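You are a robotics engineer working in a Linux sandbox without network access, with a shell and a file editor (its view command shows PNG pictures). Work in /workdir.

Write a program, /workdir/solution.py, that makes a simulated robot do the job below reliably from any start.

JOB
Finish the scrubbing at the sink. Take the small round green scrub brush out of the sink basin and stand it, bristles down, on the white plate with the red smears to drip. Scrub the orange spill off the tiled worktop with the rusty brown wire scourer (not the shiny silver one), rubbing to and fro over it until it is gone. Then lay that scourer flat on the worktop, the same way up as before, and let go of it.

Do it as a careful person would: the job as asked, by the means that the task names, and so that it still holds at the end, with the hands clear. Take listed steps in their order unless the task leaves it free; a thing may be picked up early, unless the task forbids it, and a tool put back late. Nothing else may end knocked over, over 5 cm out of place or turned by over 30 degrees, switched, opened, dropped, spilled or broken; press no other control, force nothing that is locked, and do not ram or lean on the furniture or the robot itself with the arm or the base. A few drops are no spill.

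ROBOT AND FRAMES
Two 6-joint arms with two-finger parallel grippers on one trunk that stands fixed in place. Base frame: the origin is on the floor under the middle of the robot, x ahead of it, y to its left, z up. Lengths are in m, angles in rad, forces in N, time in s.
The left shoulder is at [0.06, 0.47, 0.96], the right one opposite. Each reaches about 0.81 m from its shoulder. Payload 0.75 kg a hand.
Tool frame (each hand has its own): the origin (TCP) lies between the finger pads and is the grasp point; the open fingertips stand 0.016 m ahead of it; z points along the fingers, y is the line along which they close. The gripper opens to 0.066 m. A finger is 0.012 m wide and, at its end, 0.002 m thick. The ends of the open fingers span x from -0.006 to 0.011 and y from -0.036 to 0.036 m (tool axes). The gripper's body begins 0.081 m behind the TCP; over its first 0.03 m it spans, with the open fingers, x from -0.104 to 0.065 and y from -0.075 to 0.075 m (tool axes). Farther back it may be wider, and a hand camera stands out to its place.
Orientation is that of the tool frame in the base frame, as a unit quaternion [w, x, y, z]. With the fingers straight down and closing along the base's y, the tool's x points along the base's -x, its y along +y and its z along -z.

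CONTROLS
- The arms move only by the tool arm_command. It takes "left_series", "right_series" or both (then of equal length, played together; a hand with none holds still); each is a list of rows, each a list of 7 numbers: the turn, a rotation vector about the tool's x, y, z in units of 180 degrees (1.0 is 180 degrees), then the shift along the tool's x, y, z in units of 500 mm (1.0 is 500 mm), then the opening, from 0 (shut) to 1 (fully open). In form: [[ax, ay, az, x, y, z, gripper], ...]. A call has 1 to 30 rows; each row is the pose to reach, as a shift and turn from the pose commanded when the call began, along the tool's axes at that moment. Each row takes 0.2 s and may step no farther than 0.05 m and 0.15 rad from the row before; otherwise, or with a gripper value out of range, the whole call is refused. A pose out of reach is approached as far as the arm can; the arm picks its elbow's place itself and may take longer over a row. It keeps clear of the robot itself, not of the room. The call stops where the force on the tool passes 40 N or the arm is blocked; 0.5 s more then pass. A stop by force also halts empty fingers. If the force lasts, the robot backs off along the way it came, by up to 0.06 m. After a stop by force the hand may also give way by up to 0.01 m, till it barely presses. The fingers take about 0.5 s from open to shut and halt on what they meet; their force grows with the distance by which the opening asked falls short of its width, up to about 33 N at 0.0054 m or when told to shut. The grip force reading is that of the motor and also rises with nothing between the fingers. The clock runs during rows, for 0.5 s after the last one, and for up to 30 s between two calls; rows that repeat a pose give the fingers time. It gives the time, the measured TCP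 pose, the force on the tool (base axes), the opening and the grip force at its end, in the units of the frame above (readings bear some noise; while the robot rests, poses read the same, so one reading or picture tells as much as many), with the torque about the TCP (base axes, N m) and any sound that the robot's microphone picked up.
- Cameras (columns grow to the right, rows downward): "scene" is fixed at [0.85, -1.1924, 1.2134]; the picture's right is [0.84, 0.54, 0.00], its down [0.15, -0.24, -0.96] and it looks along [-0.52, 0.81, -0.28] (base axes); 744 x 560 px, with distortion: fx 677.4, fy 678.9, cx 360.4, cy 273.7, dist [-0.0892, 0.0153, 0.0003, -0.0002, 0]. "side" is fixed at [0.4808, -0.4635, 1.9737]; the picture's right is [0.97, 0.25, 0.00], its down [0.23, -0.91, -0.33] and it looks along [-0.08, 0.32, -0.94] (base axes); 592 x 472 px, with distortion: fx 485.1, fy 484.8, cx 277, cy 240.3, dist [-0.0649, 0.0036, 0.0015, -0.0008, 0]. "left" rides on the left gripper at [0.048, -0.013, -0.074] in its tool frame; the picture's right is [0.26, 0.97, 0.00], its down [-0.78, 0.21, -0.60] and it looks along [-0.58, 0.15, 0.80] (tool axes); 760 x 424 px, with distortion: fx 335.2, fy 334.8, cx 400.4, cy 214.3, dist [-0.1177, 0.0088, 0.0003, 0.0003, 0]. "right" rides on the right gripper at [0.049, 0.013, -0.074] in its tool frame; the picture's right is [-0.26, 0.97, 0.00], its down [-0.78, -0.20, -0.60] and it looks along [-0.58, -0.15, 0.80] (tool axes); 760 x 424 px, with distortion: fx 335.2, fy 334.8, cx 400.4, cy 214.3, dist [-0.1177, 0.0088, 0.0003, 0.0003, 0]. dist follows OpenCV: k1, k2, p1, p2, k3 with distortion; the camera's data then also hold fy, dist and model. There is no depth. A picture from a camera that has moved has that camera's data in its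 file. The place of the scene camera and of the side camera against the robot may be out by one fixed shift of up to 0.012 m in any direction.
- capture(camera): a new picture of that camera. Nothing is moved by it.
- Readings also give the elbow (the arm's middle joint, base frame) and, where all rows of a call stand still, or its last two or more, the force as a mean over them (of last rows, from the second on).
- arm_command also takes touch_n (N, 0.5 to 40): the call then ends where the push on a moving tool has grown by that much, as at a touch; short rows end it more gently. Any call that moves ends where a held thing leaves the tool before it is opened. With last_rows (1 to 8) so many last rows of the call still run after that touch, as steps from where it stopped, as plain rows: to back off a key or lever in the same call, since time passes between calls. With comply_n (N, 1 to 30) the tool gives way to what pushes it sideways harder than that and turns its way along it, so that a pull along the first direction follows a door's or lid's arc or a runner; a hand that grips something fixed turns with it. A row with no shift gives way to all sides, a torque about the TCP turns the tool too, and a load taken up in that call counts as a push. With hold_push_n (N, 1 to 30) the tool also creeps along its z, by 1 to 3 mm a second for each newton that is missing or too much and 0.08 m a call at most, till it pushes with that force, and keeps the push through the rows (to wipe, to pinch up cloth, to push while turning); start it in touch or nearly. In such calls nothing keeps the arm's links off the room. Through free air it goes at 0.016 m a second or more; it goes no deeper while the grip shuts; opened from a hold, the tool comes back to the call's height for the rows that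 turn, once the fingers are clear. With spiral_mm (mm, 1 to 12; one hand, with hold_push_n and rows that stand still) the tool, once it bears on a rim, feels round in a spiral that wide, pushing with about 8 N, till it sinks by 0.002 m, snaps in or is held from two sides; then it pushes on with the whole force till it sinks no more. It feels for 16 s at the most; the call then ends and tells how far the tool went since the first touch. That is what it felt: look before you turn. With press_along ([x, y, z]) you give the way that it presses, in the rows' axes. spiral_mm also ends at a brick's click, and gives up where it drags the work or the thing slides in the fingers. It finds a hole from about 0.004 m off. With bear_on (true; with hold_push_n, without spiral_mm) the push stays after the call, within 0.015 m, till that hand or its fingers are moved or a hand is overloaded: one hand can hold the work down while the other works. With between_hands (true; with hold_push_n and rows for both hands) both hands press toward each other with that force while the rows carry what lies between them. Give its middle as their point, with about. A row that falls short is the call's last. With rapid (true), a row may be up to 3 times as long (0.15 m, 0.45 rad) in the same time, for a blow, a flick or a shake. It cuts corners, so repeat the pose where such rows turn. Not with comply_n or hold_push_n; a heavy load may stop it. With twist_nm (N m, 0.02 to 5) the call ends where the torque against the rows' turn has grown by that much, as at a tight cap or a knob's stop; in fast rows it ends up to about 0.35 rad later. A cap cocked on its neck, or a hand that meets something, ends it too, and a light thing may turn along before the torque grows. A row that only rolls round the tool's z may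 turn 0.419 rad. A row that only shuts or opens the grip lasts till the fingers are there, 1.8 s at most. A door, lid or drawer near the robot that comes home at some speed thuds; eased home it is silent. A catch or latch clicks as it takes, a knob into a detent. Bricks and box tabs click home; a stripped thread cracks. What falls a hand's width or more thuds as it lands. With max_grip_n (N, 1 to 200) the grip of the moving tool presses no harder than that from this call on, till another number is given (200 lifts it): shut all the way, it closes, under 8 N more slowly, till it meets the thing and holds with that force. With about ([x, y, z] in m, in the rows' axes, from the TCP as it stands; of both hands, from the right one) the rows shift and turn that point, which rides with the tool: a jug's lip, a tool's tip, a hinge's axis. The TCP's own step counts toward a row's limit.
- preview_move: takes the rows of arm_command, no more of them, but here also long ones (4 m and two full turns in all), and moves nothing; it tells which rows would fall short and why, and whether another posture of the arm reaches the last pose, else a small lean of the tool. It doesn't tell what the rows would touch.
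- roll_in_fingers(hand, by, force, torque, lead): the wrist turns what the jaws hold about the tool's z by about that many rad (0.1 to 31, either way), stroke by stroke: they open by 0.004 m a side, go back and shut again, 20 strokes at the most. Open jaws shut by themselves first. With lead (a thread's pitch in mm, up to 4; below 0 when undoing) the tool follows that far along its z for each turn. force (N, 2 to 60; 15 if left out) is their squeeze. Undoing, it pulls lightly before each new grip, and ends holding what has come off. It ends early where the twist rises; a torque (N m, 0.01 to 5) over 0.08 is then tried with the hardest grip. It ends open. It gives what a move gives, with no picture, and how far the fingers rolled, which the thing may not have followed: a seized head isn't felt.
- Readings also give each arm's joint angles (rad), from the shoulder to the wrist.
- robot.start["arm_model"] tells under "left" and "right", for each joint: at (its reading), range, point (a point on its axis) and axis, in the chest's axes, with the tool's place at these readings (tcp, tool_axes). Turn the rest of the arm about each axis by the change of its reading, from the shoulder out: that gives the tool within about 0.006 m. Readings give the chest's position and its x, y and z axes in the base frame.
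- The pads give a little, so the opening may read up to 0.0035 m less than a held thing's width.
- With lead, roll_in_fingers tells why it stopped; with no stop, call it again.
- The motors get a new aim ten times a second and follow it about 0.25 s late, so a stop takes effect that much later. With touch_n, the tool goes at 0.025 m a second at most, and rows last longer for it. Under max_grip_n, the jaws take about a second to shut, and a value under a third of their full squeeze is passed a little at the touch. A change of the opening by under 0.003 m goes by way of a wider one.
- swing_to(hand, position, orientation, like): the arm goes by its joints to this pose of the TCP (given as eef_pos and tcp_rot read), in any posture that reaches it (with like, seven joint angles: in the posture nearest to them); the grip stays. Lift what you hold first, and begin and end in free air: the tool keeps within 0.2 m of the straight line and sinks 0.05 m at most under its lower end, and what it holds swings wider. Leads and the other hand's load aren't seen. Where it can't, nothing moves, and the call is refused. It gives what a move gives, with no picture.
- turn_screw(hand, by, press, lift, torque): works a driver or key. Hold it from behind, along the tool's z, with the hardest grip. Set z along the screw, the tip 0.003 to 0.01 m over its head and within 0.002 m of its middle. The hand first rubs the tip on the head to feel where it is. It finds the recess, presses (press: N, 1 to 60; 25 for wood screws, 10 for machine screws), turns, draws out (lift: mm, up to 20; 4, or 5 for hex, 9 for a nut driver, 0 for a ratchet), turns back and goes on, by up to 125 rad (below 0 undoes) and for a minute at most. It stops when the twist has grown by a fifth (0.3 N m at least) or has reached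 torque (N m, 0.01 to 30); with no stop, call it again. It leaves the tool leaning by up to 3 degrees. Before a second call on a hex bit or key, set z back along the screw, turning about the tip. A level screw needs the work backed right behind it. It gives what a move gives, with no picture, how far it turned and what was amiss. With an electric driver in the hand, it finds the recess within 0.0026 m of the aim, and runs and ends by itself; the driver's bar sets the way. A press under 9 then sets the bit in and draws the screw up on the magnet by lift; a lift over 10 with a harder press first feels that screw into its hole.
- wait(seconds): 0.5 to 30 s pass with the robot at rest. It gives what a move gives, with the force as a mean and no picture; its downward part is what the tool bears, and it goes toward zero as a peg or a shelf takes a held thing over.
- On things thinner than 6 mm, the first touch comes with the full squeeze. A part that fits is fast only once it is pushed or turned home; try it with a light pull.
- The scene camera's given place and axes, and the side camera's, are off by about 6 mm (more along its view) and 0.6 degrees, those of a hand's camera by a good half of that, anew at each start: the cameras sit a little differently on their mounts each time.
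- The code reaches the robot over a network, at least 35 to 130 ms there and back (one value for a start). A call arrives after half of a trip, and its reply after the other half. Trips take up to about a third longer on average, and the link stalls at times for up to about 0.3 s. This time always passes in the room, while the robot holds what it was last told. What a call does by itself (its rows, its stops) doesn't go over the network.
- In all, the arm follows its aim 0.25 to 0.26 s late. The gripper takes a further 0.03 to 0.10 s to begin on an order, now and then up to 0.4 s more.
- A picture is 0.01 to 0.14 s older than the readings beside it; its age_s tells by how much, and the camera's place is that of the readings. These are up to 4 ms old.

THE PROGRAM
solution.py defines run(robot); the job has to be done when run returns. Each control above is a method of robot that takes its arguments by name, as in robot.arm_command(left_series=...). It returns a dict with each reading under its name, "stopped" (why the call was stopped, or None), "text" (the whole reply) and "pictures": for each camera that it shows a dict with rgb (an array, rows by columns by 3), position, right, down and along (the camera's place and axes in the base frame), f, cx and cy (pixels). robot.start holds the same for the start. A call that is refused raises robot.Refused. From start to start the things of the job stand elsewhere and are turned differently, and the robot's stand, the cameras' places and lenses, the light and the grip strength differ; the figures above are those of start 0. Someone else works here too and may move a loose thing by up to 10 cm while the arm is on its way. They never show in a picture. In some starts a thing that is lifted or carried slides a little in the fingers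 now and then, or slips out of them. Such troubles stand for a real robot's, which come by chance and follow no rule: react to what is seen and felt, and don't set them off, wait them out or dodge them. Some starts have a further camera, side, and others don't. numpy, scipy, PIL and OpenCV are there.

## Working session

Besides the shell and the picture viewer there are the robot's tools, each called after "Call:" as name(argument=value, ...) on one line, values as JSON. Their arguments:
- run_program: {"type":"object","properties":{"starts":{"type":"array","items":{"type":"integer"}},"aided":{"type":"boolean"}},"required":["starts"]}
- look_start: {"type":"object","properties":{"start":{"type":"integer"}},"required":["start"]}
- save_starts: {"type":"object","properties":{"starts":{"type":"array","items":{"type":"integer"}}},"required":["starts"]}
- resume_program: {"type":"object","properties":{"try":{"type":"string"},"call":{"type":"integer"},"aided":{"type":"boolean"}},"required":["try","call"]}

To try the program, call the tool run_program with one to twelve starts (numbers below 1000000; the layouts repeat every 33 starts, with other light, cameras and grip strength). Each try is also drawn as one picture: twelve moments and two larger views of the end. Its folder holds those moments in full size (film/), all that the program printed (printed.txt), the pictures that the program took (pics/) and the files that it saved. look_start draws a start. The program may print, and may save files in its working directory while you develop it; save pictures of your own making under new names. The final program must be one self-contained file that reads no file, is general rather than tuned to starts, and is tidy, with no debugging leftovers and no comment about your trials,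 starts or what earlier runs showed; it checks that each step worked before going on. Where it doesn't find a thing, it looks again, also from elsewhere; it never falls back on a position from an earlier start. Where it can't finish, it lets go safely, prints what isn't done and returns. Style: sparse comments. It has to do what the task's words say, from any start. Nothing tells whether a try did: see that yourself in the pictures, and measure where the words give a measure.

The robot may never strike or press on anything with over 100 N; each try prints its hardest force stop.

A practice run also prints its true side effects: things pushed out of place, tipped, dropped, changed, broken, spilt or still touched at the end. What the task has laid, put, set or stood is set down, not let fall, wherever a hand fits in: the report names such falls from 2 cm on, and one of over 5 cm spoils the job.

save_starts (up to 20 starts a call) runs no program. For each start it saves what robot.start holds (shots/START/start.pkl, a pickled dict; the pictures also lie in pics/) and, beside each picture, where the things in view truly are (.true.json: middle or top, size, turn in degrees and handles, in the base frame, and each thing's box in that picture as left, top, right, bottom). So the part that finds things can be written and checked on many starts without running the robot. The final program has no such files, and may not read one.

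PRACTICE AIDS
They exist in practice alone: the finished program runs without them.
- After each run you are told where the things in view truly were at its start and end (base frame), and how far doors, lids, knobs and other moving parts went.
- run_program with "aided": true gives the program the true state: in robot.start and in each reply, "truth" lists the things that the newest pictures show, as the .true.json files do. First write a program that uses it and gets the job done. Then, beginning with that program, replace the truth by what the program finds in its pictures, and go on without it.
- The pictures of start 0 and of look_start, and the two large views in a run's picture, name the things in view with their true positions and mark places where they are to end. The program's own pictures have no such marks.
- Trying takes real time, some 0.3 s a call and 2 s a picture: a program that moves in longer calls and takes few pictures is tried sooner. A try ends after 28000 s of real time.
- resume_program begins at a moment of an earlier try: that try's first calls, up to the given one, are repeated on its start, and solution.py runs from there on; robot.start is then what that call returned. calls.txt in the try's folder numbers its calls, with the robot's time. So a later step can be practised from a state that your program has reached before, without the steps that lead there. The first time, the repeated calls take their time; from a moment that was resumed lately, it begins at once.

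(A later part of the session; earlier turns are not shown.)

```bash
cd /workdir; cat > dev/tab.py <<'E'
import pickle, json, glob, sys, os
import numpy as np
names=set()
for s in sorted(int(x) for x in os.listdir('shots')):
    d=pickle.load(open(f'shots/{s}/start.pkl','rb'))
    T={}
    for f in glob.glob(f'shots/{s}/pics/*.true.json'):
        for t in json.load(open(f))['things']: T[t['name']]=t
    names|=set(T)
    print(s,'side' in d['pictures'],end=' ')
    for n,t in T.items():
        if 'drawer' in n: continue
        print('|',n,t.get('centre') or t.get('top'),t.get('size') if 'scour' in n or 'palm' in n else '',t.get('yaw'),end=' ')
    print()
print(names)
for s in sorted(int(x) for x in os.listdir('shots')):
    d=pickle.load(open(f'shots/{s}/start.pkl','rb'))
    print(s,d['left_eef_pos'],d['right_eef_pos'],d['chest position'],[(c,p['position'].round(2).tolist(),p['rgb'].shape[:2],p['f']) for c,p in d['pictures'].items() if c in('scene','side','left')])
E
python3 dev/tab.py
```

```text
0 True | palm scrub brush [0.68, -0.418, 0.723] [0.065, 0.058, 0.054] -172.0 | side plate [0.55, -0.08, 0.913]  -90.0 | worn rusty scourer [0.404, 0.105, 0.92] [0.074, 0.074, 0.035] -20.0 | tiled worktop [0.62, 0.57, 0.903]  -90.0 | dish brush [0.685, 0.075, 0.923]  -86.0 | cereal bowl [0.6, 0.3, 0.937]  -90.0 
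1 True | palm scrub brush [0.659, -0.24, 0.723] [0.065, 0.058, 0.054] 67.0 | side plate [0.55, 0.12, 0.913]  -90.0 | worn rusty scourer [0.476, 0.303, 0.92] [0.074, 0.074, 0.035] 50.0 | tiled worktop [0.62, 0.77, 0.903]  -90.0 | dish brush [0.685, 0.275, 0.923]  -86.0 
2 True | palm scrub brush [0.7, -0.432, 0.723] [0.065, 0.058, 0.054] 153.0 | side plate [0.55, -0.08, 0.913]  -90.0 | worn rusty scourer [0.373, 0.2, 0.92] [0.074, 0.074, 0.035] -106.0 | tiled worktop [0.62, 0.57, 0.903]  -90.0 | dish brush [0.685, 0.075, 0.923]  -86.0 | cereal bowl [0.6, 0.3, 0.937]  -90.0 
3 True | palm scrub brush [0.558, -0.39, 0.723] [0.065, 0.058, 0.054] -127.0 | side plate [0.55, -0.08, 0.913]  -90.0 | worn rusty scourer [0.45, 0.159, 0.92] [0.074, 0.074, 0.035] -36.0 | cereal bowl [0.6, 0.3, 0.937]  -90.0 | dish brush [0.685, 0.075, 0.923]  -86.0 
4 True | palm scrub brush [0.526, -0.195, 0.723] [0.065, 0.058, 0.054] -39.0 | side plate [0.55, 0.22, 0.913]  -90.0 | worn rusty scourer [0.429, 0.398, 0.92] [0.074, 0.074, 0.035] -95.0 | cereal bowl [0.6, 0.6, 0.937]  -90.0 | dish brush [0.685, 0.375, 0.923]  -86.0 
5 True | palm scrub brush [0.57, -0.289, 0.723] [0.065, 0.058, 0.054] 79.0 | side plate [0.6, 0.17, 0.913]  -90.0 | worn rusty scourer [0.404, 0.294, 0.92] [0.074, 0.074, 0.035] -165.0 | tiled worktop [0.67, 0.82, 0.903]  -90.0 
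6 True | palm scrub brush [0.692, -0.435, 0.723] [0.065, 0.058, 0.054] -114.0 | side plate [0.55, -0.08, 0.913]  -90.0 | worn rusty scourer [0.397, 0.172, 0.92] [0.074, 0.074, 0.035] -112.0 | tiled worktop [0.62, 0.57, 0.903]  -90.0 | dish brush [0.685, 0.075, 0.923]  -86.0 | cereal bowl [0.6, 0.3, 0.937]  -90.0 
7 True | palm scrub brush [0.605, -0.372, 0.723] [0.065, 0.058, 0.054] -90.0 | side plate [0.55, -0.08, 0.913]  -90.0 | worn rusty scourer [0.437, 0.12, 0.92] [0.074, 0.074, 0.035] 115.0 | tiled worktop [0.62, 0.57, 0.903]  -90.0 | cereal bowl [0.6, 0.3, 0.937]  -90.0 | dish brush [0.685, 0.075, 0.923]  -86.0 
8 True | palm scrub brush [0.63, -0.262, 0.723] [0.065, 0.058, 0.054] -42.0 | side plate [0.55, 0.12, 0.913]  -90.0 | worn rusty scourer [0.325, 0.275, 0.92] [0.074, 0.074, 0.035] 93.0 | tiled worktop [0.62, 0.77, 0.903]  -90.0 | dish brush [0.685, 0.275, 0.923]  -86.0 
9 True | palm scrub brush [0.501, -0.174, 0.723] [0.065, 0.058, 0.054] 27.0 | side plate [0.55, 0.12, 0.913]  -90.0 | worn rusty scourer [0.382, 0.295, 0.92] [0.074, 0.074, 0.035] 27.0 | cereal bowl [0.6, 0.5, 0.937]  -90.0 | dish brush [0.685, 0.275, 0.923]  -86.0 | mug [0.785, 0.33, 0.95]  -120.0 | tumbler [0.76, 0.46, 0.949]  -90.0 | steel scourer [0.78, 0.17, 0.92] [0.074, 0.074, 0.035] -90.0 
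10 True | palm scrub brush [0.538, -0.183, 0.723] [0.065, 0.058, 0.054] -173.0 | side plate [0.55, 0.17, 0.913]  -90.0 | worn rusty scourer [0.447, 0.414, 0.92] [0.074, 0.074, 0.035] 7.0 | tiled worktop [0.62, 0.82, 0.903]  -90.0 | dish brush [0.685, 0.325, 0.923]  -86.0 | cereal bowl [0.6, 0.55, 0.937]  -90.0 
11 True | palm scrub brush [0.643, -0.409, 0.723] [0.065, 0.058, 0.054] 136.0 | side plate [0.55, -0.08, 0.913]  -90.0 | worn rusty scourer [0.355, 0.196, 0.92] [0.074, 0.074, 0.035] -148.0 | tiled worktop [0.62, 0.57, 0.903]  -90.0 | cereal bowl [0.6, 0.3, 0.937]  -90.0 | dish brush [0.685, 0.075, 0.923]  -86.0 
12 True | palm scrub brush [0.561, -0.23, 0.723] [0.065, 0.058, 0.054] -17.0 | side plate [0.55, 0.12, 0.913]  -90.0 | worn rusty scourer [0.456, 0.373, 0.92] [0.074, 0.074, 0.035] -90.0 | dish brush [0.685, 0.275, 0.923]  -86.0 
13 True | palm scrub brush [0.509, -0.405, 0.723] [0.065, 0.058, 0.054] 89.0 | side plate [0.55, -0.08, 0.913]  -90.0 | worn rusty scourer [0.368, 0.042, 0.92] [0.074, 0.074, 0.035] 100.0 | tiled worktop [0.62, 0.57, 0.903]  -90.0 | rubber sink stopper [0.37, 0.55, 0.917]  -90.0 | cereal bowl [0.6, 0.3, 0.937]  -90.0 | sponge [0.4, 0.75, 0.919]  None | fork [0.745, 0.45, 0.914]  -88.0 | tumbler [0.76, 0.26, 0.949]  -90.0 
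14 True | palm scrub brush [0.694, -0.185, 0.723] [0.065, 0.058, 0.054] -113.0 | side plate [0.55, 0.12, 0.913]  -90.0 | worn rusty scourer [0.391, 0.235, 0.92] [0.074, 0.074, 0.035] 12.0 | tiled worktop [0.62, 0.77, 0.903]  -90.0 | dish brush [0.685, 0.275, 0.923]  -86.0 
15 True | palm scrub brush [0.598, -0.141, 0.723] [0.065, 0.058, 0.054] 63.0 | side plate [0.6, 0.17, 0.913]  -90.0 | worn rusty scourer [0.613, 0.335, 0.92] [0.074, 0.074, 0.035] -151.0 | tiled worktop [0.67, 0.82, 0.903]  -90.0 
16 True | palm scrub brush [0.553, -0.161, 0.723] [0.065, 0.058, 0.054] -147.0 | side plate [0.55, 0.17, 0.913]  -90.0 | worn rusty scourer [0.342, 0.336, 0.92] [0.074, 0.074, 0.035] -40.0 | dish brush [0.685, 0.325, 0.923]  -86.0 
17 True | palm scrub brush [0.54, -0.185, 0.723] [0.065, 0.058, 0.054] 150.0 | side plate [0.55, 0.12, 0.913]  -90.0 | worn rusty scourer [0.43, 0.368, 0.92] [0.074, 0.074, 0.035] -133.0 | tiled worktop [0.62, 0.77, 0.903]  -90.0 | dish brush [0.685, 0.275, 0.923]  -86.0 | cereal bowl [0.6, 0.5, 0.937]  -90.0 
18 True | palm scrub brush [0.592, -0.448, 0.723] [0.065, 0.058, 0.054] -100.0 | side plate [0.55, -0.08, 0.913]  -90.0 | worn rusty scourer [0.486, 0.126, 0.92] [0.074, 0.074, 0.035] -16.0 | tiled worktop [0.62, 0.57, 0.903]  -90.0 | dish brush [0.685, 0.075, 0.923]  -86.0 | cereal bowl [0.6, 0.3, 0.937]  -90.0 
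19 True | palm scrub brush [0.539, -0.465, 0.723] [0.065, 0.058, 0.054] 135.0 | side plate [0.55, -0.08, 0.913]  -90.0 | worn rusty scourer [0.3, 0.12, 0.92] [0.074, 0.074, 0.035] -111.0 | tiled worktop [0.62, 0.57, 0.903]  -90.0 | cereal bowl [0.6, 0.3, 0.937]  -90.0 | dish brush [0.685, 0.075, 0.923]  -86.0 
20 True | palm scrub brush [0.629, -0.222, 0.723] [0.065, 0.058, 0.054] -52.0 | side plate [0.55, 0.12, 0.913]  -90.0 | worn rusty scourer [0.314, 0.232, 0.92] [0.074, 0.074, 0.035] -61.0 | tiled worktop [0.62, 0.77, 0.903]  -90.0 | dish brush [0.685, 0.275, 0.923]  -86.0 | dish rack [0.68, -0.975, 0.966]  0.0 
21 True | palm scrub brush [0.621, -0.42, 0.723] [0.065, 0.058, 0.054] -122.0 | side plate [0.55, -0.08, 0.913]  -90.0 | worn rusty scourer [0.29, 0.026, 0.92] [0.074, 0.074, 0.035] 86.0 | tiled worktop [0.62, 0.57, 0.903]  -90.0 | dish brush [0.685, 0.075, 0.923]  -86.0 | cereal bowl [0.6, 0.3, 0.937]  -90.0 
22 True | palm scrub brush [0.533, -0.184, 0.723] [0.065, 0.058, 0.054] -2.0 | side plate [0.55, 0.12, 0.913]  -90.0 | worn rusty scourer [0.449, 0.326, 0.92] [0.074, 0.074, 0.035] 167.0 | dish brush [0.685, 0.275, 0.923]  -86.0 
23 True | palm scrub brush [0.617, -0.226, 0.723] [0.065, 0.058, 0.054] 8.0 | side plate [0.6, 0.17, 0.913]  -90.0 | worn rusty scourer [0.376, 0.285, 0.92] [0.074, 0.074, 0.035] -105.0 | cereal bowl [0.65, 0.55, 0.937]  -90.0 | dish brush [0.735, 0.325, 0.923]  -86.0 | tumbler [0.81, 0.51, 0.949]  -90.0 | mug [0.835, 0.38, 0.95]  -120.0 
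24 True | palm scrub brush [0.716, -0.213, 0.723] [0.065, 0.058, 0.054] -179.0 | side plate [0.55, 0.12, 0.913]  -90.0 | worn rusty scourer [0.342, 0.352, 0.92] [0.074, 0.074, 0.035] 76.0 | dish brush [0.685, 0.275, 0.923]  -86.0 
25 True | palm scrub brush [0.675, -0.209, 0.723] [0.065, 0.058, 0.054] 115.0 | side plate [0.55, 0.17, 0.913]  -90.0 | worn rusty scourer [0.367, 0.304, 0.92] [0.074, 0.074, 0.035] 150.0 | tiled worktop [0.62, 0.82, 0.903]  -90.0 | cereal bowl [0.6, 0.55, 0.937]  -90.0 | dish brush [0.685, 0.325, 0.923]  -86.0 | mug [0.785, 0.38, 0.95]  -120.0 | tumbler [0.76, 0.51, 0.949]  -90.0 
26 True | palm scrub brush [0.553, -0.177, 0.723] [0.065, 0.058, 0.054] 10.0 | side plate [0.55, 0.22, 0.913]  -90.0 | worn rusty scourer [0.294, 0.34, 0.92] [0.074, 0.074, 0.035] 63.0 | cereal bowl [0.6, 0.6, 0.937]  -90.0 | dish brush [0.685, 0.375, 0.923]  -86.0 
27 True | palm scrub brush [0.512, -0.126, 0.723] [0.065, 0.058, 0.054] 94.0 | side plate [0.55, 0.22, 0.913]  -90.0 | worn rusty scourer [0.329, 0.352, 0.92] [0.074, 0.074, 0.035] 84.0 | dish brush [0.685, 0.375, 0.923]  -86.0 | cereal bowl [0.6, 0.6, 0.937]  -90.0 
28 True | palm scrub brush [0.52, -0.411, 0.723] [0.065, 0.058, 0.054] 156.0 | side plate [0.55, -0.08, 0.913]  -90.0 | worn rusty scourer [0.443, 0.161, 0.92] [0.074, 0.074, 0.035] -6.0 | tiled worktop [0.62, 0.57, 0.903]  -90.0 | cereal bowl [0.6, 0.3, 0.937]  -90.0 | dish brush [0.685, 0.075, 0.923]  -86.0 
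29 True | palm scrub brush [0.549, -0.425, 0.723] [0.065, 0.058, 0.054] 96.0 | side plate [0.55, -0.08, 0.913]  -90.0 | worn rusty scourer [0.392, 0.146, 0.92] [0.074, 0.074, 0.035] -168.0 | tiled worktop [0.62, 0.57, 0.903]  -90.0 | cereal bowl [0.6, 0.3, 0.937]  -90.0 | dish brush [0.685, 0.075, 0.923]  -86.0 
30 True | palm scrub brush [0.577, -0.385, 0.723] [0.065, 0.058, 0.054] -24.0 | side plate [0.55, -0.08, 0.913]  -90.0 | worn rusty scourer [0.312, 0.146, 0.92] [0.074, 0.074, 0.035] 134.0 | tiled worktop [0.62, 0.57, 0.903]  -90.0 | dish brush [0.685, 0.075, 0.923]  -86.0 | cereal bowl [0.6, 0.3, 0.937]  -90.0 
31 True | palm scrub brush [0.671, -0.392, 0.723] [0.065, 0.058, 0.054] -51.0 | side plate [0.55, -0.08, 0.913]  -90.0 | worn rusty scourer [0.371, 0.042, 0.92] [0.074, 0.074, 0.035] -73.0 | tiled worktop [0.62, 0.57, 0.903]  -90.0 | cereal bowl [0.6, 0.3, 0.937]  -90.0 | dish brush [0.685, 0.075, 0.923]  -86.0 
32 True | palm scrub brush [0.649, -0.415, 0.723] [0.065, 0.058, 0.054] 32.0 | side plate [0.55, -0.08, 0.913]  -90.0 | worn rusty scourer [0.393, 0.157, 0.92] [0.074, 0.074, 0.035] 139.0 | tiled worktop [0.62, 0.57, 0.903]  -90.0 | cereal bowl [0.6, 0.3, 0.937]  -90.0 | dish brush [0.685, 0.075, 0.923]  -86.0 
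33 True | palm scrub brush [0.68, -0.418, 0.723] [0.065, 0.058, 0.054] -172.0 | side plate [0.55, -0.08, 0.913]  -90.0 | worn rusty scourer [0.404, 0.105, 0.92] [0.074, 0.074, 0.035] -19.0 | dish brush [0.685, 0.075, 0.923]  -86.0 | cereal bowl [0.6, 0.3, 0.937]  -90.0 
34 True | palm scrub brush [0.659, -0.24, 0.723] [0.065, 0.058, 0.054] 67.0 | side plate [0.55, 0.12, 0.913]  -90.0 | worn rusty scourer [0.476, 0.303, 0.92] [0.074, 0.074, 0.035] 50.0 | tiled worktop [0.62, 0.77, 0.903]  -90.0 | dish brush [0.685, 0.275, 0.923]  -86.0 | cereal bowl [0.6, 0.5, 0.937]  -90.0 | dish rack [0.68, -0.975, 0.966]  0.0 
35 True | palm scrub brush [0.7, -0.432, 0.723] [0.065, 0.058, 0.054] 153.0 | side plate [0.55, -0.08, 0.913]  -90.0 | worn rusty scourer [0.373, 0.2, 0.92] [0.074, 0.074, 0.035] -106.0 | tiled worktop [0.62, 0.57, 0.903]  -90.0 | cereal bowl [0.6, 0.3, 0.937]  -90.0 | dish brush [0.685, 0.075, 0.923]  -86.0 
36 True | palm scrub brush [0.558, -0.39, 0.723] [0.065, 0.058, 0.054] -127.0 | side plate [0.55, -0.08, 0.913]  -90.0 | worn rusty scourer [0.45, 0.159, 0.92] [0.074, 0.074, 0.035] -36.0 | cereal bowl [0.6, 0.3, 0.937]  -90.0 | dish brush [0.685, 0.075, 0.923]  -86.0 
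37 True | palm scrub brush [0.526, -0.195, 0.723] [0.065, 0.058, 0.054] -39.0 | side plate [0.55, 0.22, 0.913]  -90.0 | worn rusty scourer [0.429, 0.398, 0.92] [0.074, 0.074, 0.035] -95.0 | tiled worktop [0.62, 0.87, 0.903]  -90.0 
38 True | palm scrub brush [0.57, -0.289, 0.723] [0.065, 0.058, 0.054] 79.0 | side plate [0.6, 0.17, 0.913]  -90.0 | worn rusty scourer [0.404, 0.294, 0.92] [0.074, 0.074, 0.035] -165.0 | tiled worktop [0.67, 0.82, 0.903]  -90.0 
39 True | palm scrub brush [0.692, -0.435, 0.723] [0.065, 0.058, 0.054] -114.0 | side plate [0.55, -0.08, 0.913]  -90.0 | worn rusty scourer [0.397, 0.172, 0.92] [0.074, 0.074, 0.035] -112.0 | tiled worktop [0.62, 0.57, 0.903]  -90.0 | cereal bowl [0.6, 0.3, 0.937]  -90.0 | dish brush [0.685, 0.075, 0.923]  -86.0 
{'top drawer', 'mug', 'steel scourer', 'dish brush', 'worn rusty scourer', 'palm scrub brush', 'tiled worktop', 'dish rack', 'cereal bowl', 'sponge', 'side plate', 'rubber sink stopper', 'fork', 'tumbler'}
0 [0.2886, 0.0319, 1.088] [0.2684, -0.7693, 1.0781] [0.0001, -0.0002, 0.9599] [('scene', [0.85, -1.19, 1.21], (560, 744), 677.4), ('left', [0.24, 0.02, 1.16], (424, 760), 335.2), ('side', [0.48, -0.46, 1.97], (472, 592), 485.1)]
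1 [0.3011, 0.187, 1.0894] [0.2872, -0.0414, 1.0874] [0.0, 0.0, 0.9599] [('scene', [0.6, -0.79, 1.32], (560, 744), 518.1), ('left', [0.25, 0.17, 1.16], (424, 760), 335.2), ('side', [0.54, -0.29, 1.82], (472, 592), 433.2)]
2 [0.2885, 0.0356, 1.0883] [0.3412, -0.2424, 1.0893] [-0.0001, -0.0, 0.9603] [('scene', [0.43, -1.0, 1.34], (560, 744), 558.2), ('left', [0.24, 0.02, 1.16], (424, 760), 335.2), ('side', [0.75, -0.49, 2.19], (472, 592), 484.6)]
3 [0.2839, 0.061, 1.0883] [0.2741, -0.2243, 1.154] [-0.0, -0.0, 0.9599] [('scene', [0.41, -0.97, 1.16], (560, 744), 574.1), ('left', [0.24, 0.05, 1.16], (424, 760), 335.2), ('side', [0.34, -0.03, 1.85], (472, 592), 545.3)]
4 [0.328, 0.3615, 1.1454] [0.3004, -0.4708, 1.1583] [0.0, 0.0, 0.9599] [('scene', [0.88, -0.77, 1.25], (560, 744), 606.2), ('left', [0.28, 0.35, 1.22], (424, 760), 335.2), ('side', [0.6, -0.02, 1.89], (472, 592), 441.2)]
5 [0.2893, 0.2054, 1.1368] [0.2836, -0.0612, 1.088] [0.0003, -0.0, 0.9599] [('scene', [0.41, -0.85, 1.14], (560, 744), 578.7), ('left', [0.24, 0.19, 1.21], (424, 760), 335.2), ('side', [0.7, -0.15, 1.79], (472, 592), 448.0)]
6 [0.2871, 0.0431, 1.0883] [0.281, -0.2158, 1.1432] [0.0001, -0.0001, 0.9598] [('scene', [0.51, -1.05, 1.13], (560, 744), 611.9), ('left', [0.24, 0.03, 1.16], (424, 760), 335.2), ('side', [0.65, -0.36, 1.87], (472, 592), 380.0)]
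7 [0.2837, 0.0626, 1.0883] [0.3029, -0.1845, 1.1115] [0.0, 0.0001, 0.96] [('scene', [0.74, -1.23, 1.32], (560, 744), 712.6), ('left', [0.23, 0.05, 1.16], (424, 760), 335.2), ('side', [0.67, -0.18, 1.8], (472, 592), 480.2)]
8 [0.3008, 0.1875, 1.123] [0.2837, -0.0602, 1.0882] [-0.0002, 0.0, 0.96] [('scene', [0.64, -0.85, 1.2], (560, 744), 576.6), ('left', [0.25, 0.18, 1.2], (424, 760), 335.2), ('side', [0.62, -0.18, 1.85], (472, 592), 399.7)]
9 [0.3873, 0.311, 1.09] [0.2898, -0.0248, 1.0898] [-0.0001, -0.0002, 0.96] [('scene', [0.65, -0.71, 1.09], (560, 744), 563.0), ('left', [0.34, 0.3, 1.16], (424, 760), 335.2), ('side', [0.77, -0.07, 2.08], (472, 592), 634.8)]
10 [0.3083, 0.2839, 1.1447] [0.2889, -0.0273, 1.0878] [-0.0001, -0.0001, 0.9599] [('scene', [0.73, -1.05, 1.17], (560, 744), 712.6), ('left', [0.26, 0.27, 1.22], (424, 760), 335.2), ('side', [0.64, -0.13, 1.77], (472, 592), 438.8)]
11 [0.2856, 0.0541, 1.0881] [0.2901, -0.2032, 1.1432] [0.0001, -0.0, 0.96] [('scene', [0.32, -1.38, 1.17], (560, 744), 712.6), ('left', [0.24, 0.04, 1.16], (424, 760), 335.2), ('side', [0.63, -0.17, 1.89], (472, 592), 411.4)]
12 [0.2894, 0.2048, 1.1192] [0.2848, -0.056, 1.0882] [0.0002, -0.0001, 0.9602] [('scene', [0.58, -0.75, 1.26], (560, 744), 511.7), ('left', [0.24, 0.19, 1.19], (424, 760), 335.2), ('side', [0.68, -0.04, 2.17], (472, 592), 634.8)]
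13 [0.3962, 0.4698, 1.0851] [0.3439, -0.2385, 1.0891] [0.0001, 0.0001, 0.9598] [('scene', [0.56, -1.18, 1.49], (560, 744), 703.5), ('left', [0.35, 0.46, 1.16], (424, 760), 335.2), ('side', [0.53, -0.21, 1.9], (472, 592), 515.2)]
14 [0.3093, 0.1735, 1.0898] [0.2782, -0.0838, 1.1172] [-0.0, 0.0002, 0.96] [('scene', [0.46, -0.82, 1.22], (560, 744), 603.8), ('left', [0.26, 0.16, 1.16], (424, 760), 335.2), ('side', [0.59, -0.2, 1.82], (472, 592), 429.0)]
15 [0.2689, 0.2313, 1.1653] [0.3002, -0.4701, 1.1584] [-0.0001, -0.0001, 0.9599] [('scene', [0.49, -1.28, 1.28], (560, 744), 712.6), ('left', [0.22, 0.22, 1.24], (424, 760), 335.2), ('side', [0.78, -0.1, 1.83], (472, 592), 409.3)]
16 [0.3133, 0.2775, 1.1671] [0.3007, -0.47, 1.1578] [-0.0002, -0.0001, 0.96] [('scene', [0.81, -0.76, 1.31], (560, 744), 584.8), ('left', [0.26, 0.26, 1.24], (424, 760), 335.2), ('side', [0.52, -0.11, 1.87], (472, 592), 430.5)]
17 [0.3484, 0.2311, 1.0896] [0.2861, -0.0488, 1.0881] [-0.0001, -0.0, 0.9599] [('scene', [0.39, -0.73, 1.25], (560, 744), 541.1), ('left', [0.3, 0.22, 1.16], (424, 760), 335.2), ('side', [0.62, -0.06, 1.8], (472, 592), 461.0)]
18 [0.2885, 0.0331, 1.0882] [0.3177, -0.2723, 1.0906] [0.0, -0.0, 0.9599] [('scene', [0.81, -0.92, 1.2], (560, 744), 519.9), ('left', [0.24, 0.02, 1.16], (424, 760), 335.2), ('side', [0.64, -0.18, 2.2], (472, 592), 634.8)]
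19 [0.2848, 0.0587, 1.0882] [0.3816, -0.3345, 1.09] [0.0001, 0.0, 0.9599] [('scene', [0.72, -1.01, 1.12], (560, 744), 583.2), ('left', [0.24, 0.04, 1.16], (424, 760), 335.2), ('side', [0.42, -0.48, 1.85], (472, 592), 421.8)]
20 [0.311, 0.1701, 1.0899] [0.367, -0.6679, 1.0745] [-0.0, 0.0001, 0.96] [('scene', [0.83, -1.32, 1.49], (560, 744), 712.6), ('left', [0.26, 0.16, 1.16], (424, 760), 335.2), ('side', [0.55, -0.41, 1.9], (472, 592), 504.0)]
21 [0.2871, 0.0447, 1.0883] [0.3252, -0.2642, 1.1232] [0.0001, -0.0, 0.96] [('scene', [0.47, -1.07, 1.12], (560, 744), 650.4), ('left', [0.24, 0.03, 1.16], (424, 760), 335.2), ('side', [0.42, -0.24, 1.88], (472, 592), 435.8)]
22 [0.2989, 0.1906, 1.0893] [0.2817, -0.0684, 1.0883] [-0.0002, -0.0, 0.9601] [('scene', [0.51, -0.75, 1.09], (560, 744), 575.2), ('left', [0.25, 0.18, 1.16], (424, 760), 335.2), ('side', [0.7, 0.07, 1.75], (472, 592), 530.6)]
23 [0.4198, 0.3747, 1.0902] [0.3781, -0.6488, 1.0768] [0.0, -0.0001, 0.9599] [('scene', [0.72, -1.01, 1.21], (560, 744), 700.6), ('left', [0.37, 0.36, 1.16], (424, 760), 335.2), ('side', [0.25, -0.19, 1.92], (472, 592), 579.5)]
24 [0.3073, 0.1772, 1.0896] [0.3746, -0.6552, 1.0765] [0.0001, 0.0002, 0.96] [('scene', [0.61, -1.06, 1.32], (560, 744), 712.6), ('left', [0.26, 0.16, 1.16], (424, 760), 335.2), ('side', [0.79, -0.23, 1.92], (472, 592), 431.4)]
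25 [0.3673, 0.3492, 1.0896] [0.2887, -0.0299, 1.0879] [-0.0, -0.0, 0.9599] [('scene', [0.73, -1.13, 1.29], (560, 744), 712.6), ('left', [0.32, 0.34, 1.16], (424, 760), 335.2), ('side', [0.5, -0.1, 1.87], (472, 592), 434.5)]
26 [0.3666, 0.3766, 1.1236] [0.2899, -0.0183, 1.0903] [-0.0, -0.0002, 0.9599] [('scene', [0.64, -0.73, 1.14], (560, 744), 561.0), ('left', [0.32, 0.36, 1.2], (424, 760), 335.2), ('side', [0.41, 0.16, 1.83], (472, 592), 466.4)]
27 [0.3209, 0.3201, 1.0904] [0.2895, -0.0203, 1.0881] [0.0, 0.0001, 0.9599] [('scene', [0.71, -1.0, 1.21], (560, 744), 712.6), ('left', [0.27, 0.31, 1.16], (424, 760), 335.2), ('side', [0.56, 0.13, 1.77], (472, 592), 505.7)]
28 [0.2821, 0.0688, 1.0874] [0.3474, -0.2838, 1.0903] [0.0, 0.0001, 0.96] [('scene', [0.48, -1.67, 1.45], (560, 744), 712.6), ('left', [0.23, 0.06, 1.16], (424, 760), 335.2), ('side', [0.7, -0.07, 1.79], (472, 592), 558.1)]
29 [0.2846, 0.0599, 1.1128] [0.3362, -0.2493, 1.09] [0.0001, 0.0, 0.9599] [('scene', [0.3, -1.0, 1.17], (560, 744), 615.1), ('left', [0.24, 0.05, 1.19], (424, 760), 335.2), ('side', [0.66, -0.38, 1.8], (472, 592), 466.2)]
30 [0.2882, 0.0372, 1.0881] [0.3046, -0.1809, 1.0897] [-0.0, -0.0002, 0.96] [('scene', [0.87, -0.84, 1.15], (560, 744), 545.8), ('left', [0.24, 0.02, 1.16], (424, 760), 335.2), ('side', [0.53, -0.19, 1.86], (472, 592), 407.9)]
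31 [0.2826, 0.0671, 1.0883] [0.3845, -0.3252, 1.09] [-0.0001, -0.0, 0.9599] [('scene', [0.14, -0.99, 1.16], (560, 744), 671.1), ('left', [0.24, 0.05, 1.16], (424, 760), 335.2), ('side', [0.72, -0.11, 1.82], (472, 592), 539.7)]
32 [0.2805, 0.075, 1.0887] [0.2747, -0.7657, 1.0771] [-0.0, 0.0001, 0.9602] [('scene', [0.83, -1.2, 1.18], (560, 744), 695.4), ('left', [0.23, 0.06, 1.16], (424, 760), 335.2), ('side', [0.37, -0.1, 1.99], (472, 592), 634.8)]
33 [0.2885, 0.0344, 1.0876] [0.3416, -0.242, 1.0895] [0.0, 0.0001, 0.9599] [('scene', [0.82, -1.26, 1.4], (560, 744), 712.6), ('left', [0.24, 0.02, 1.16], (424, 760), 335.2), ('side', [0.67, -0.07, 1.85], (472, 592), 547.3)]
34 [0.3391, 0.2453, 1.0898] [0.3677, -0.666, 1.0751] [-0.0001, 0.0001, 0.9601] [('scene', [0.2, -1.06, 1.22], (560, 744), 712.6), ('left', [0.29, 0.23, 1.16], (424, 760), 335.2), ('side', [0.42, -0.24, 1.94], (472, 592), 506.9)]
35 [0.287, 0.0464, 1.0888] [0.2763, -0.7609, 1.0869] [-0.0, 0.0, 0.9598] [('scene', [0.83, -1.17, 1.33], (560, 744), 615.6), ('left', [0.24, 0.03, 1.16], (424, 760), 335.2), ('side', [0.69, -0.27, 2.0], (472, 592), 454.2)]
36 [0.283, 0.0656, 1.0886] [0.303, -0.1833, 1.0899] [-0.0, 0.0, 0.96] [('scene', [0.68, -0.88, 1.28], (560, 744), 505.8), ('left', [0.24, 0.05, 1.16], (424, 760), 335.2), ('side', [0.61, 0.12, 1.8], (472, 592), 510.0)]
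37 [0.2714, 0.3192, 1.1844] [0.289, -0.0301, 1.0877] [0.0001, 0.0002, 0.9601] [('scene', [0.57, -0.75, 1.1], (560, 744), 572.4), ('left', [0.22, 0.31, 1.26], (424, 760), 335.2), ('side', [0.63, 0.06, 1.81], (472, 592), 507.4)]
38 [0.2987, 0.1916, 1.1311] [0.2846, -0.0561, 1.0878] [0.0002, -0.0001, 0.96] [('scene', [0.6, -0.79, 1.29], (560, 744), 505.0), ('left', [0.25, 0.18, 1.21], (424, 760), 335.2), ('side', [0.54, -0.3, 1.79], (472, 592), 419.6)]
39 [0.287, 0.0443, 1.0884] [0.2822, -0.214, 1.1405] [0.0001, 0.0002, 0.96] [('scene', [0.43, -1.36, 1.35], (560, 744), 712.6), ('left', [0.24, 0.03, 1.16], (424, 760), 335.2), ('side', [0.44, -0.01, 1.91], (472, 592), 459.6)]
```

```bash
cd /workdir; cat > dev/mont.py <<'E'
import pickle, sys, cv2, numpy as np
def mont(ims, cols, path, scale=1.0, labels=None):
    out=[]
    for i,im in enumerate(ims):
        im=cv2.resize(im,None,fx=scale,fy=scale,interpolation=cv2.INTER_AREA if scale<1 else cv2.INTER_CUBIC).copy()
        if labels: cv2.putText(im,str(labels[i]),(5,20),0,0.6,(255,255,0),2)
        out.append(im)
    h=max(i.shape[0] for i in out); w=max(i.shape[1] for i in out)
    rows=(len(out)+cols-1)//cols
    M=np.zeros((rows*h,cols*w,3),np.uint8)
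    for i,im in enumerate(out): M[i//cols*h:i//cols*h+im.shape[0],i%cols*w:i%cols*w+im.shape[1]]=im
    cv2.imwrite(path,M[...,::-1])
if __name__=='__main__':
    cam=sys.argv[1]; ss=eval(sys.argv[2]); cols=int(sys.argv[3]); sc=float(sys.argv[4])
    mont([pickle.load(open(f'shots/{s}/start.pkl','rb'))['pictures'][cam]['rgb'] for s in ss],cols,sys.argv[5],sc,list(ss))
E
python3 dev/mont.py side "range(0,9)" 3 1 dev/m1.jpg; python3 dev/mont.py scene "range(0,9)" 3 0.8 dev/m2.jpg
```

```text
(no output)
```

View /workdir/dev/m1.jpg

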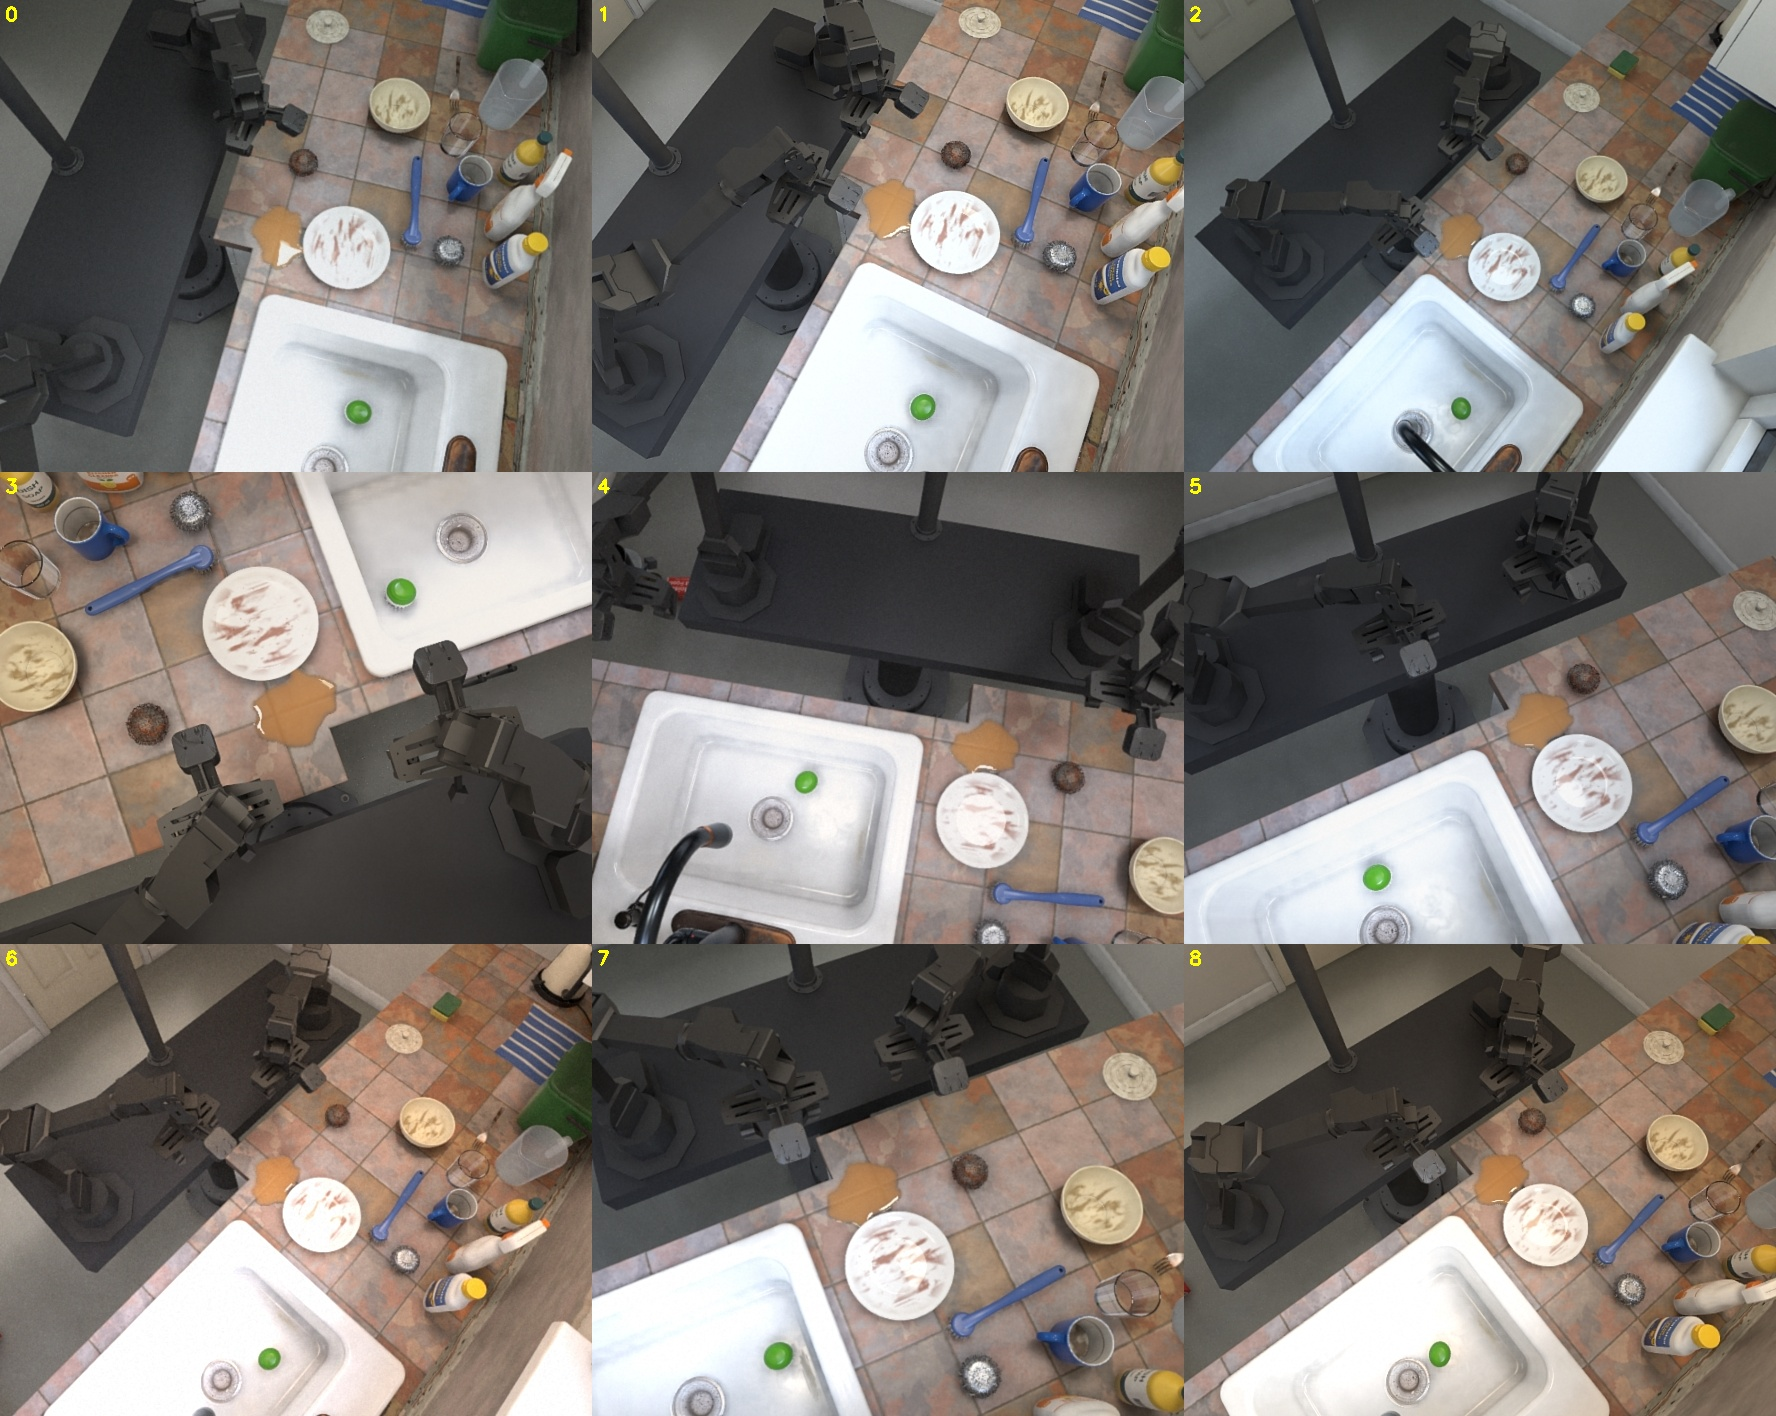

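View /workdir/dev/m2.jpg

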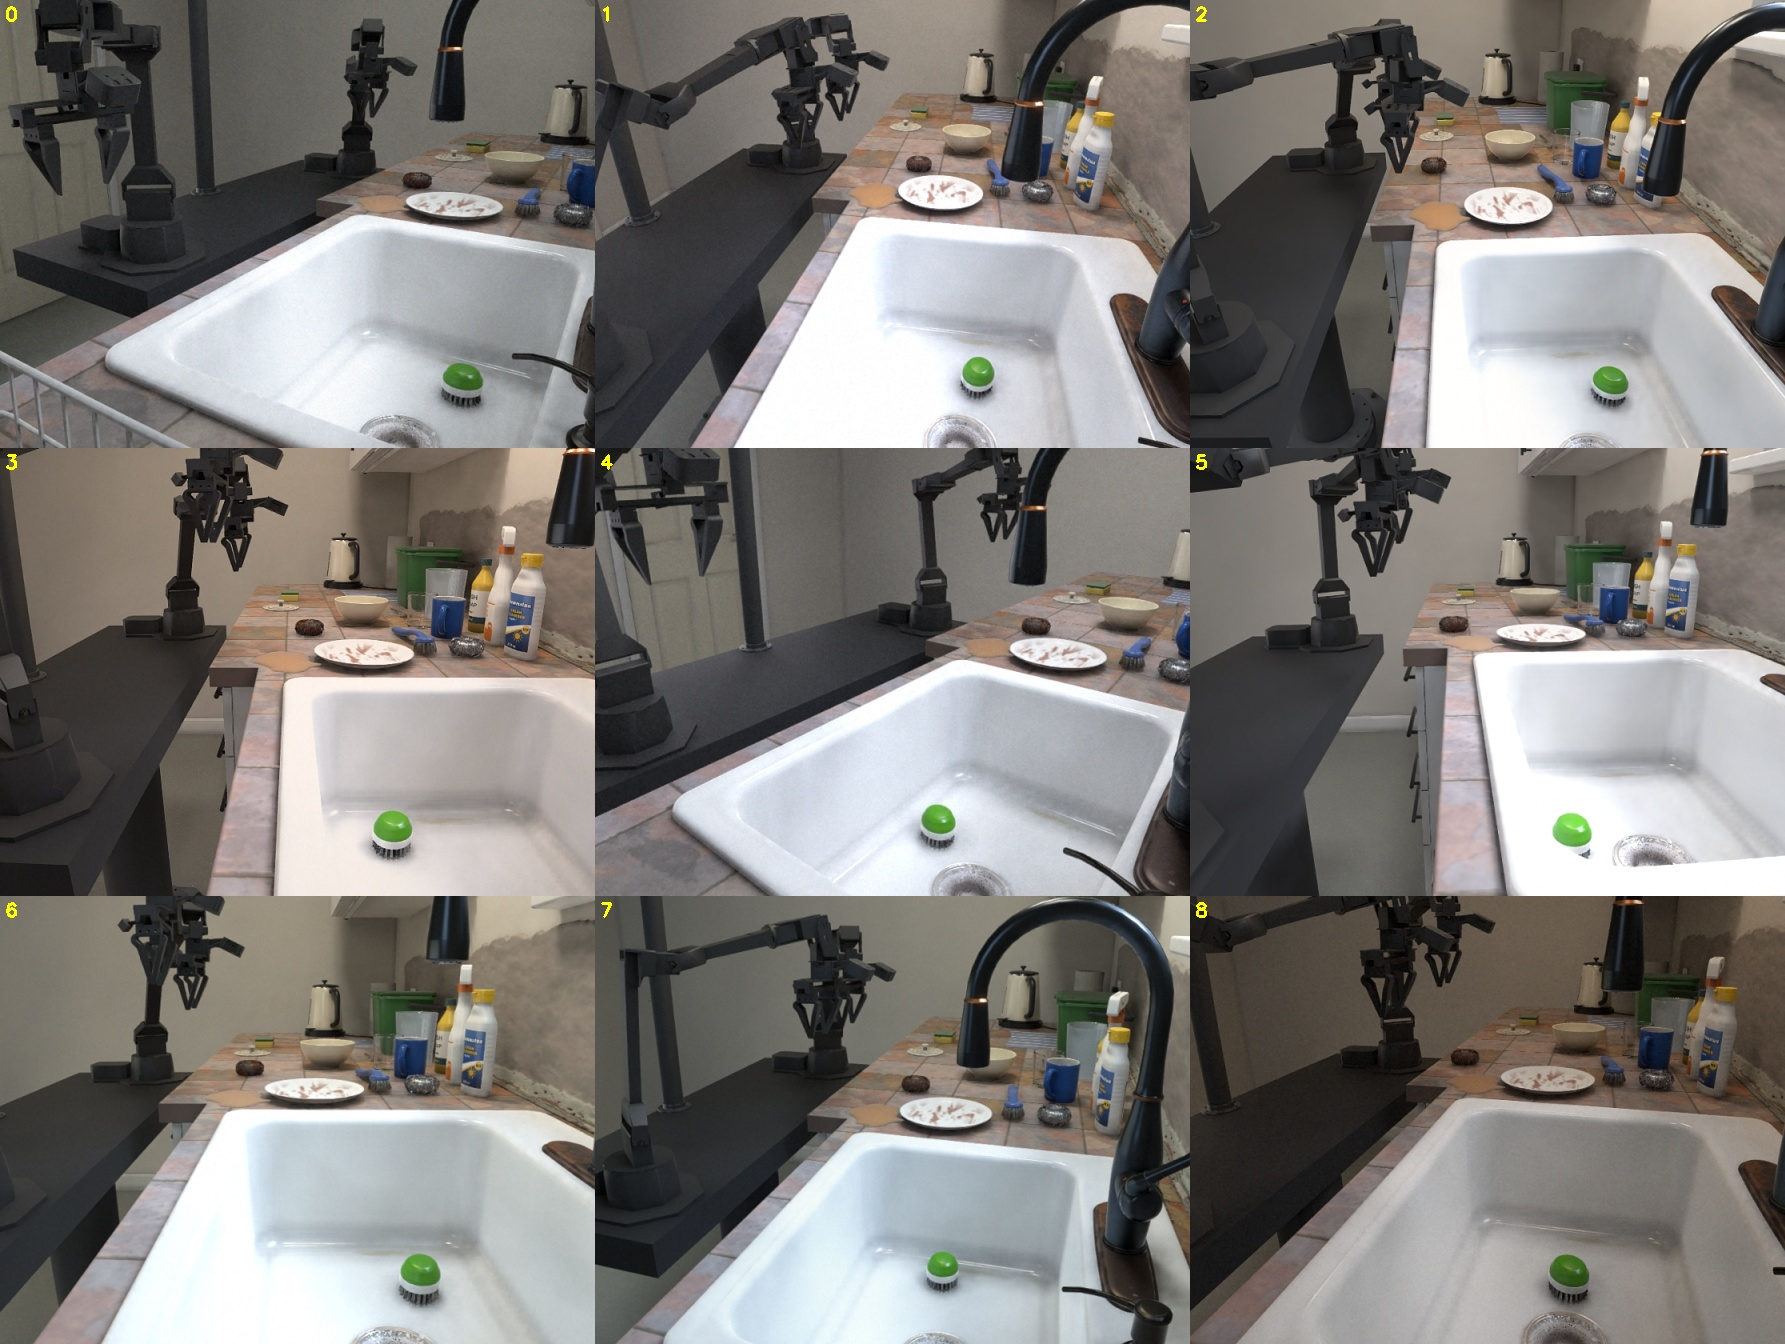

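```bash
cd /workdir; cat > dev/common.py <<'E'
import pickle, json, glob, sys, os, cv2
import numpy as np
sys.path.insert(0,'/workdir/dev')
from mont import mont
def load(s):
    d=pickle.load(open(f'/workdir/shots/{s}/start.pkl','rb'))
    T={}
    for f in glob.glob(f'/workdir/shots/{s}/pics/*.true.json'):
        for t in json.load(open(f))['things']: T[t['name']]=t
    return d,T
def loadpic(path):
    p=json.load(open(path[:-4]+'.json'))
    for k in ('position','right','down','along','dist'): p[k]=np.array(p[k],float)
    p['rgb']=cv2.imread(path)[...,::-1].copy()
    return p
def project(p,X):
    X=np.asarray(X,float); R=np.array([p['right'],p['down'],p['along']])
    c=(X-p['position'])@R.T
    z=np.maximum(c[...,2],1e-6)
    x=c[...,0]/z;y=c[...,1]/z
    k1,k2,p1,p2,k3=p['dist']; r2=x*x+y*y
    g=1+k1*r2+k2*r2**2+k3*r2**3
    u=p['f']*(x*g+2*p1*x*y+p2*(r2+2*x*x))+p['cx']; v=p['fy']*(y*g+p1*(r2+2*y*y)+2*p2*x*y)+p['cy']
    bad=(c[...,2]<1e-3)|(r2>4)
    return np.stack([np.where(bad,-1e4,u),np.where(bad,-1e4,v)],-1)
def rays(p,uv):
    uv=np.asarray(uv,float).reshape(-1,1,2)
    K=np.array([[p['f'],0,p['cx']],[0,p['fy'],p['cy']],[0,0,1]])
    n=cv2.undistortPointsIter(uv,K,np.array(p['dist'],float),None,None,(3,50,1e-9)).reshape(-1,2)
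    R=np.array([p['right'],p['down'],p['along']])
    d=np.c_[n,np.ones(len(n))]@R
    return d/np.linalg.norm(d,axis=1,keepdims=True)
def onplane(p,uv,z):
    d=rays(p,uv); t=(z-p['position'][2])/d[:,2]
    return p['position']+d*t[:,None]
def ortho(p,x0,x1,y0,y1,z,res):
    xs=np.arange(x1,x0,-res); ys=np.arange(y1,y0,-res)
    G=np.stack(np.meshgrid(xs,ys,indexing='ij')+(np.full((len(xs),len(ys)),z),),-1)
    uv=project(p,G).astype(np.float32)
    return cv2.remap(p['rgb'],uv[...,0],uv[...,1],cv2.INTER_CUBIC)
def triang(ps,uvs):
    A=np.zeros((3,3));b=np.zeros(3)
    for p,uv in zip(ps,uvs):
        d=rays(p,uv)[0]; M=np.eye(3)-np.outer(d,d); A+=M;b+=M@p['position']
    return np.linalg.solve(A,b)
E
cat > dev/o1.py <<'E'
from common import *
ims=[]
for s in range(33):
    d,T=load(s); P=T['side plate']['centre']
    ims.append(ortho(d['pictures']['side'],P[0]-0.32,P[0]+0.11,P[1]-0.2,P[1]+0.35,0.903,0.002))
mont(ims,6,'dev/m1.jpg',1,list(range(33)))
acc=[]
for s in range(40):
    d,T=load(s); P=T['side plate']['centre']
    o=ortho(d['pictures']['side'],P[0]-0.4,P[0]+0.5,P[1]-1.0,P[1]+0.6,0.905,0.00125).astype(np.float32)
    o[o.sum(-1)==0]=np.nan
    acc.append(o.astype(np.float16))
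acc=np.array(acc)
M=np.concatenate([np.nan_to_num(np.nanmedian(acc[:,i:i+60].astype(np.float32),0)) for i in range(0,acc.shape[1],60)]).astype(np.uint8)
for k in range(0,10):
    cv2.line(M,(0,k*80),(M.shape[1],k*80),(0,255,255),1); cv2.putText(M,f'{0.5-k*.1:.1f}',(0,k*80-2),0,0.5,(255,0,0),1)
for k in range(0,17):
    cv2.line(M,(k*80,0),(k*80,M.shape[0]),(0,255,255),1); cv2.putText(M,f'{0.6-k*.1:.1f}',(k*80,12),0,0.5,(255,0,0),1)
cv2.imwrite('dev/m2.jpg',M[...,::-1])
E
python3 dev/o1.py 2>/dev/null
```

```text
(no output)
```

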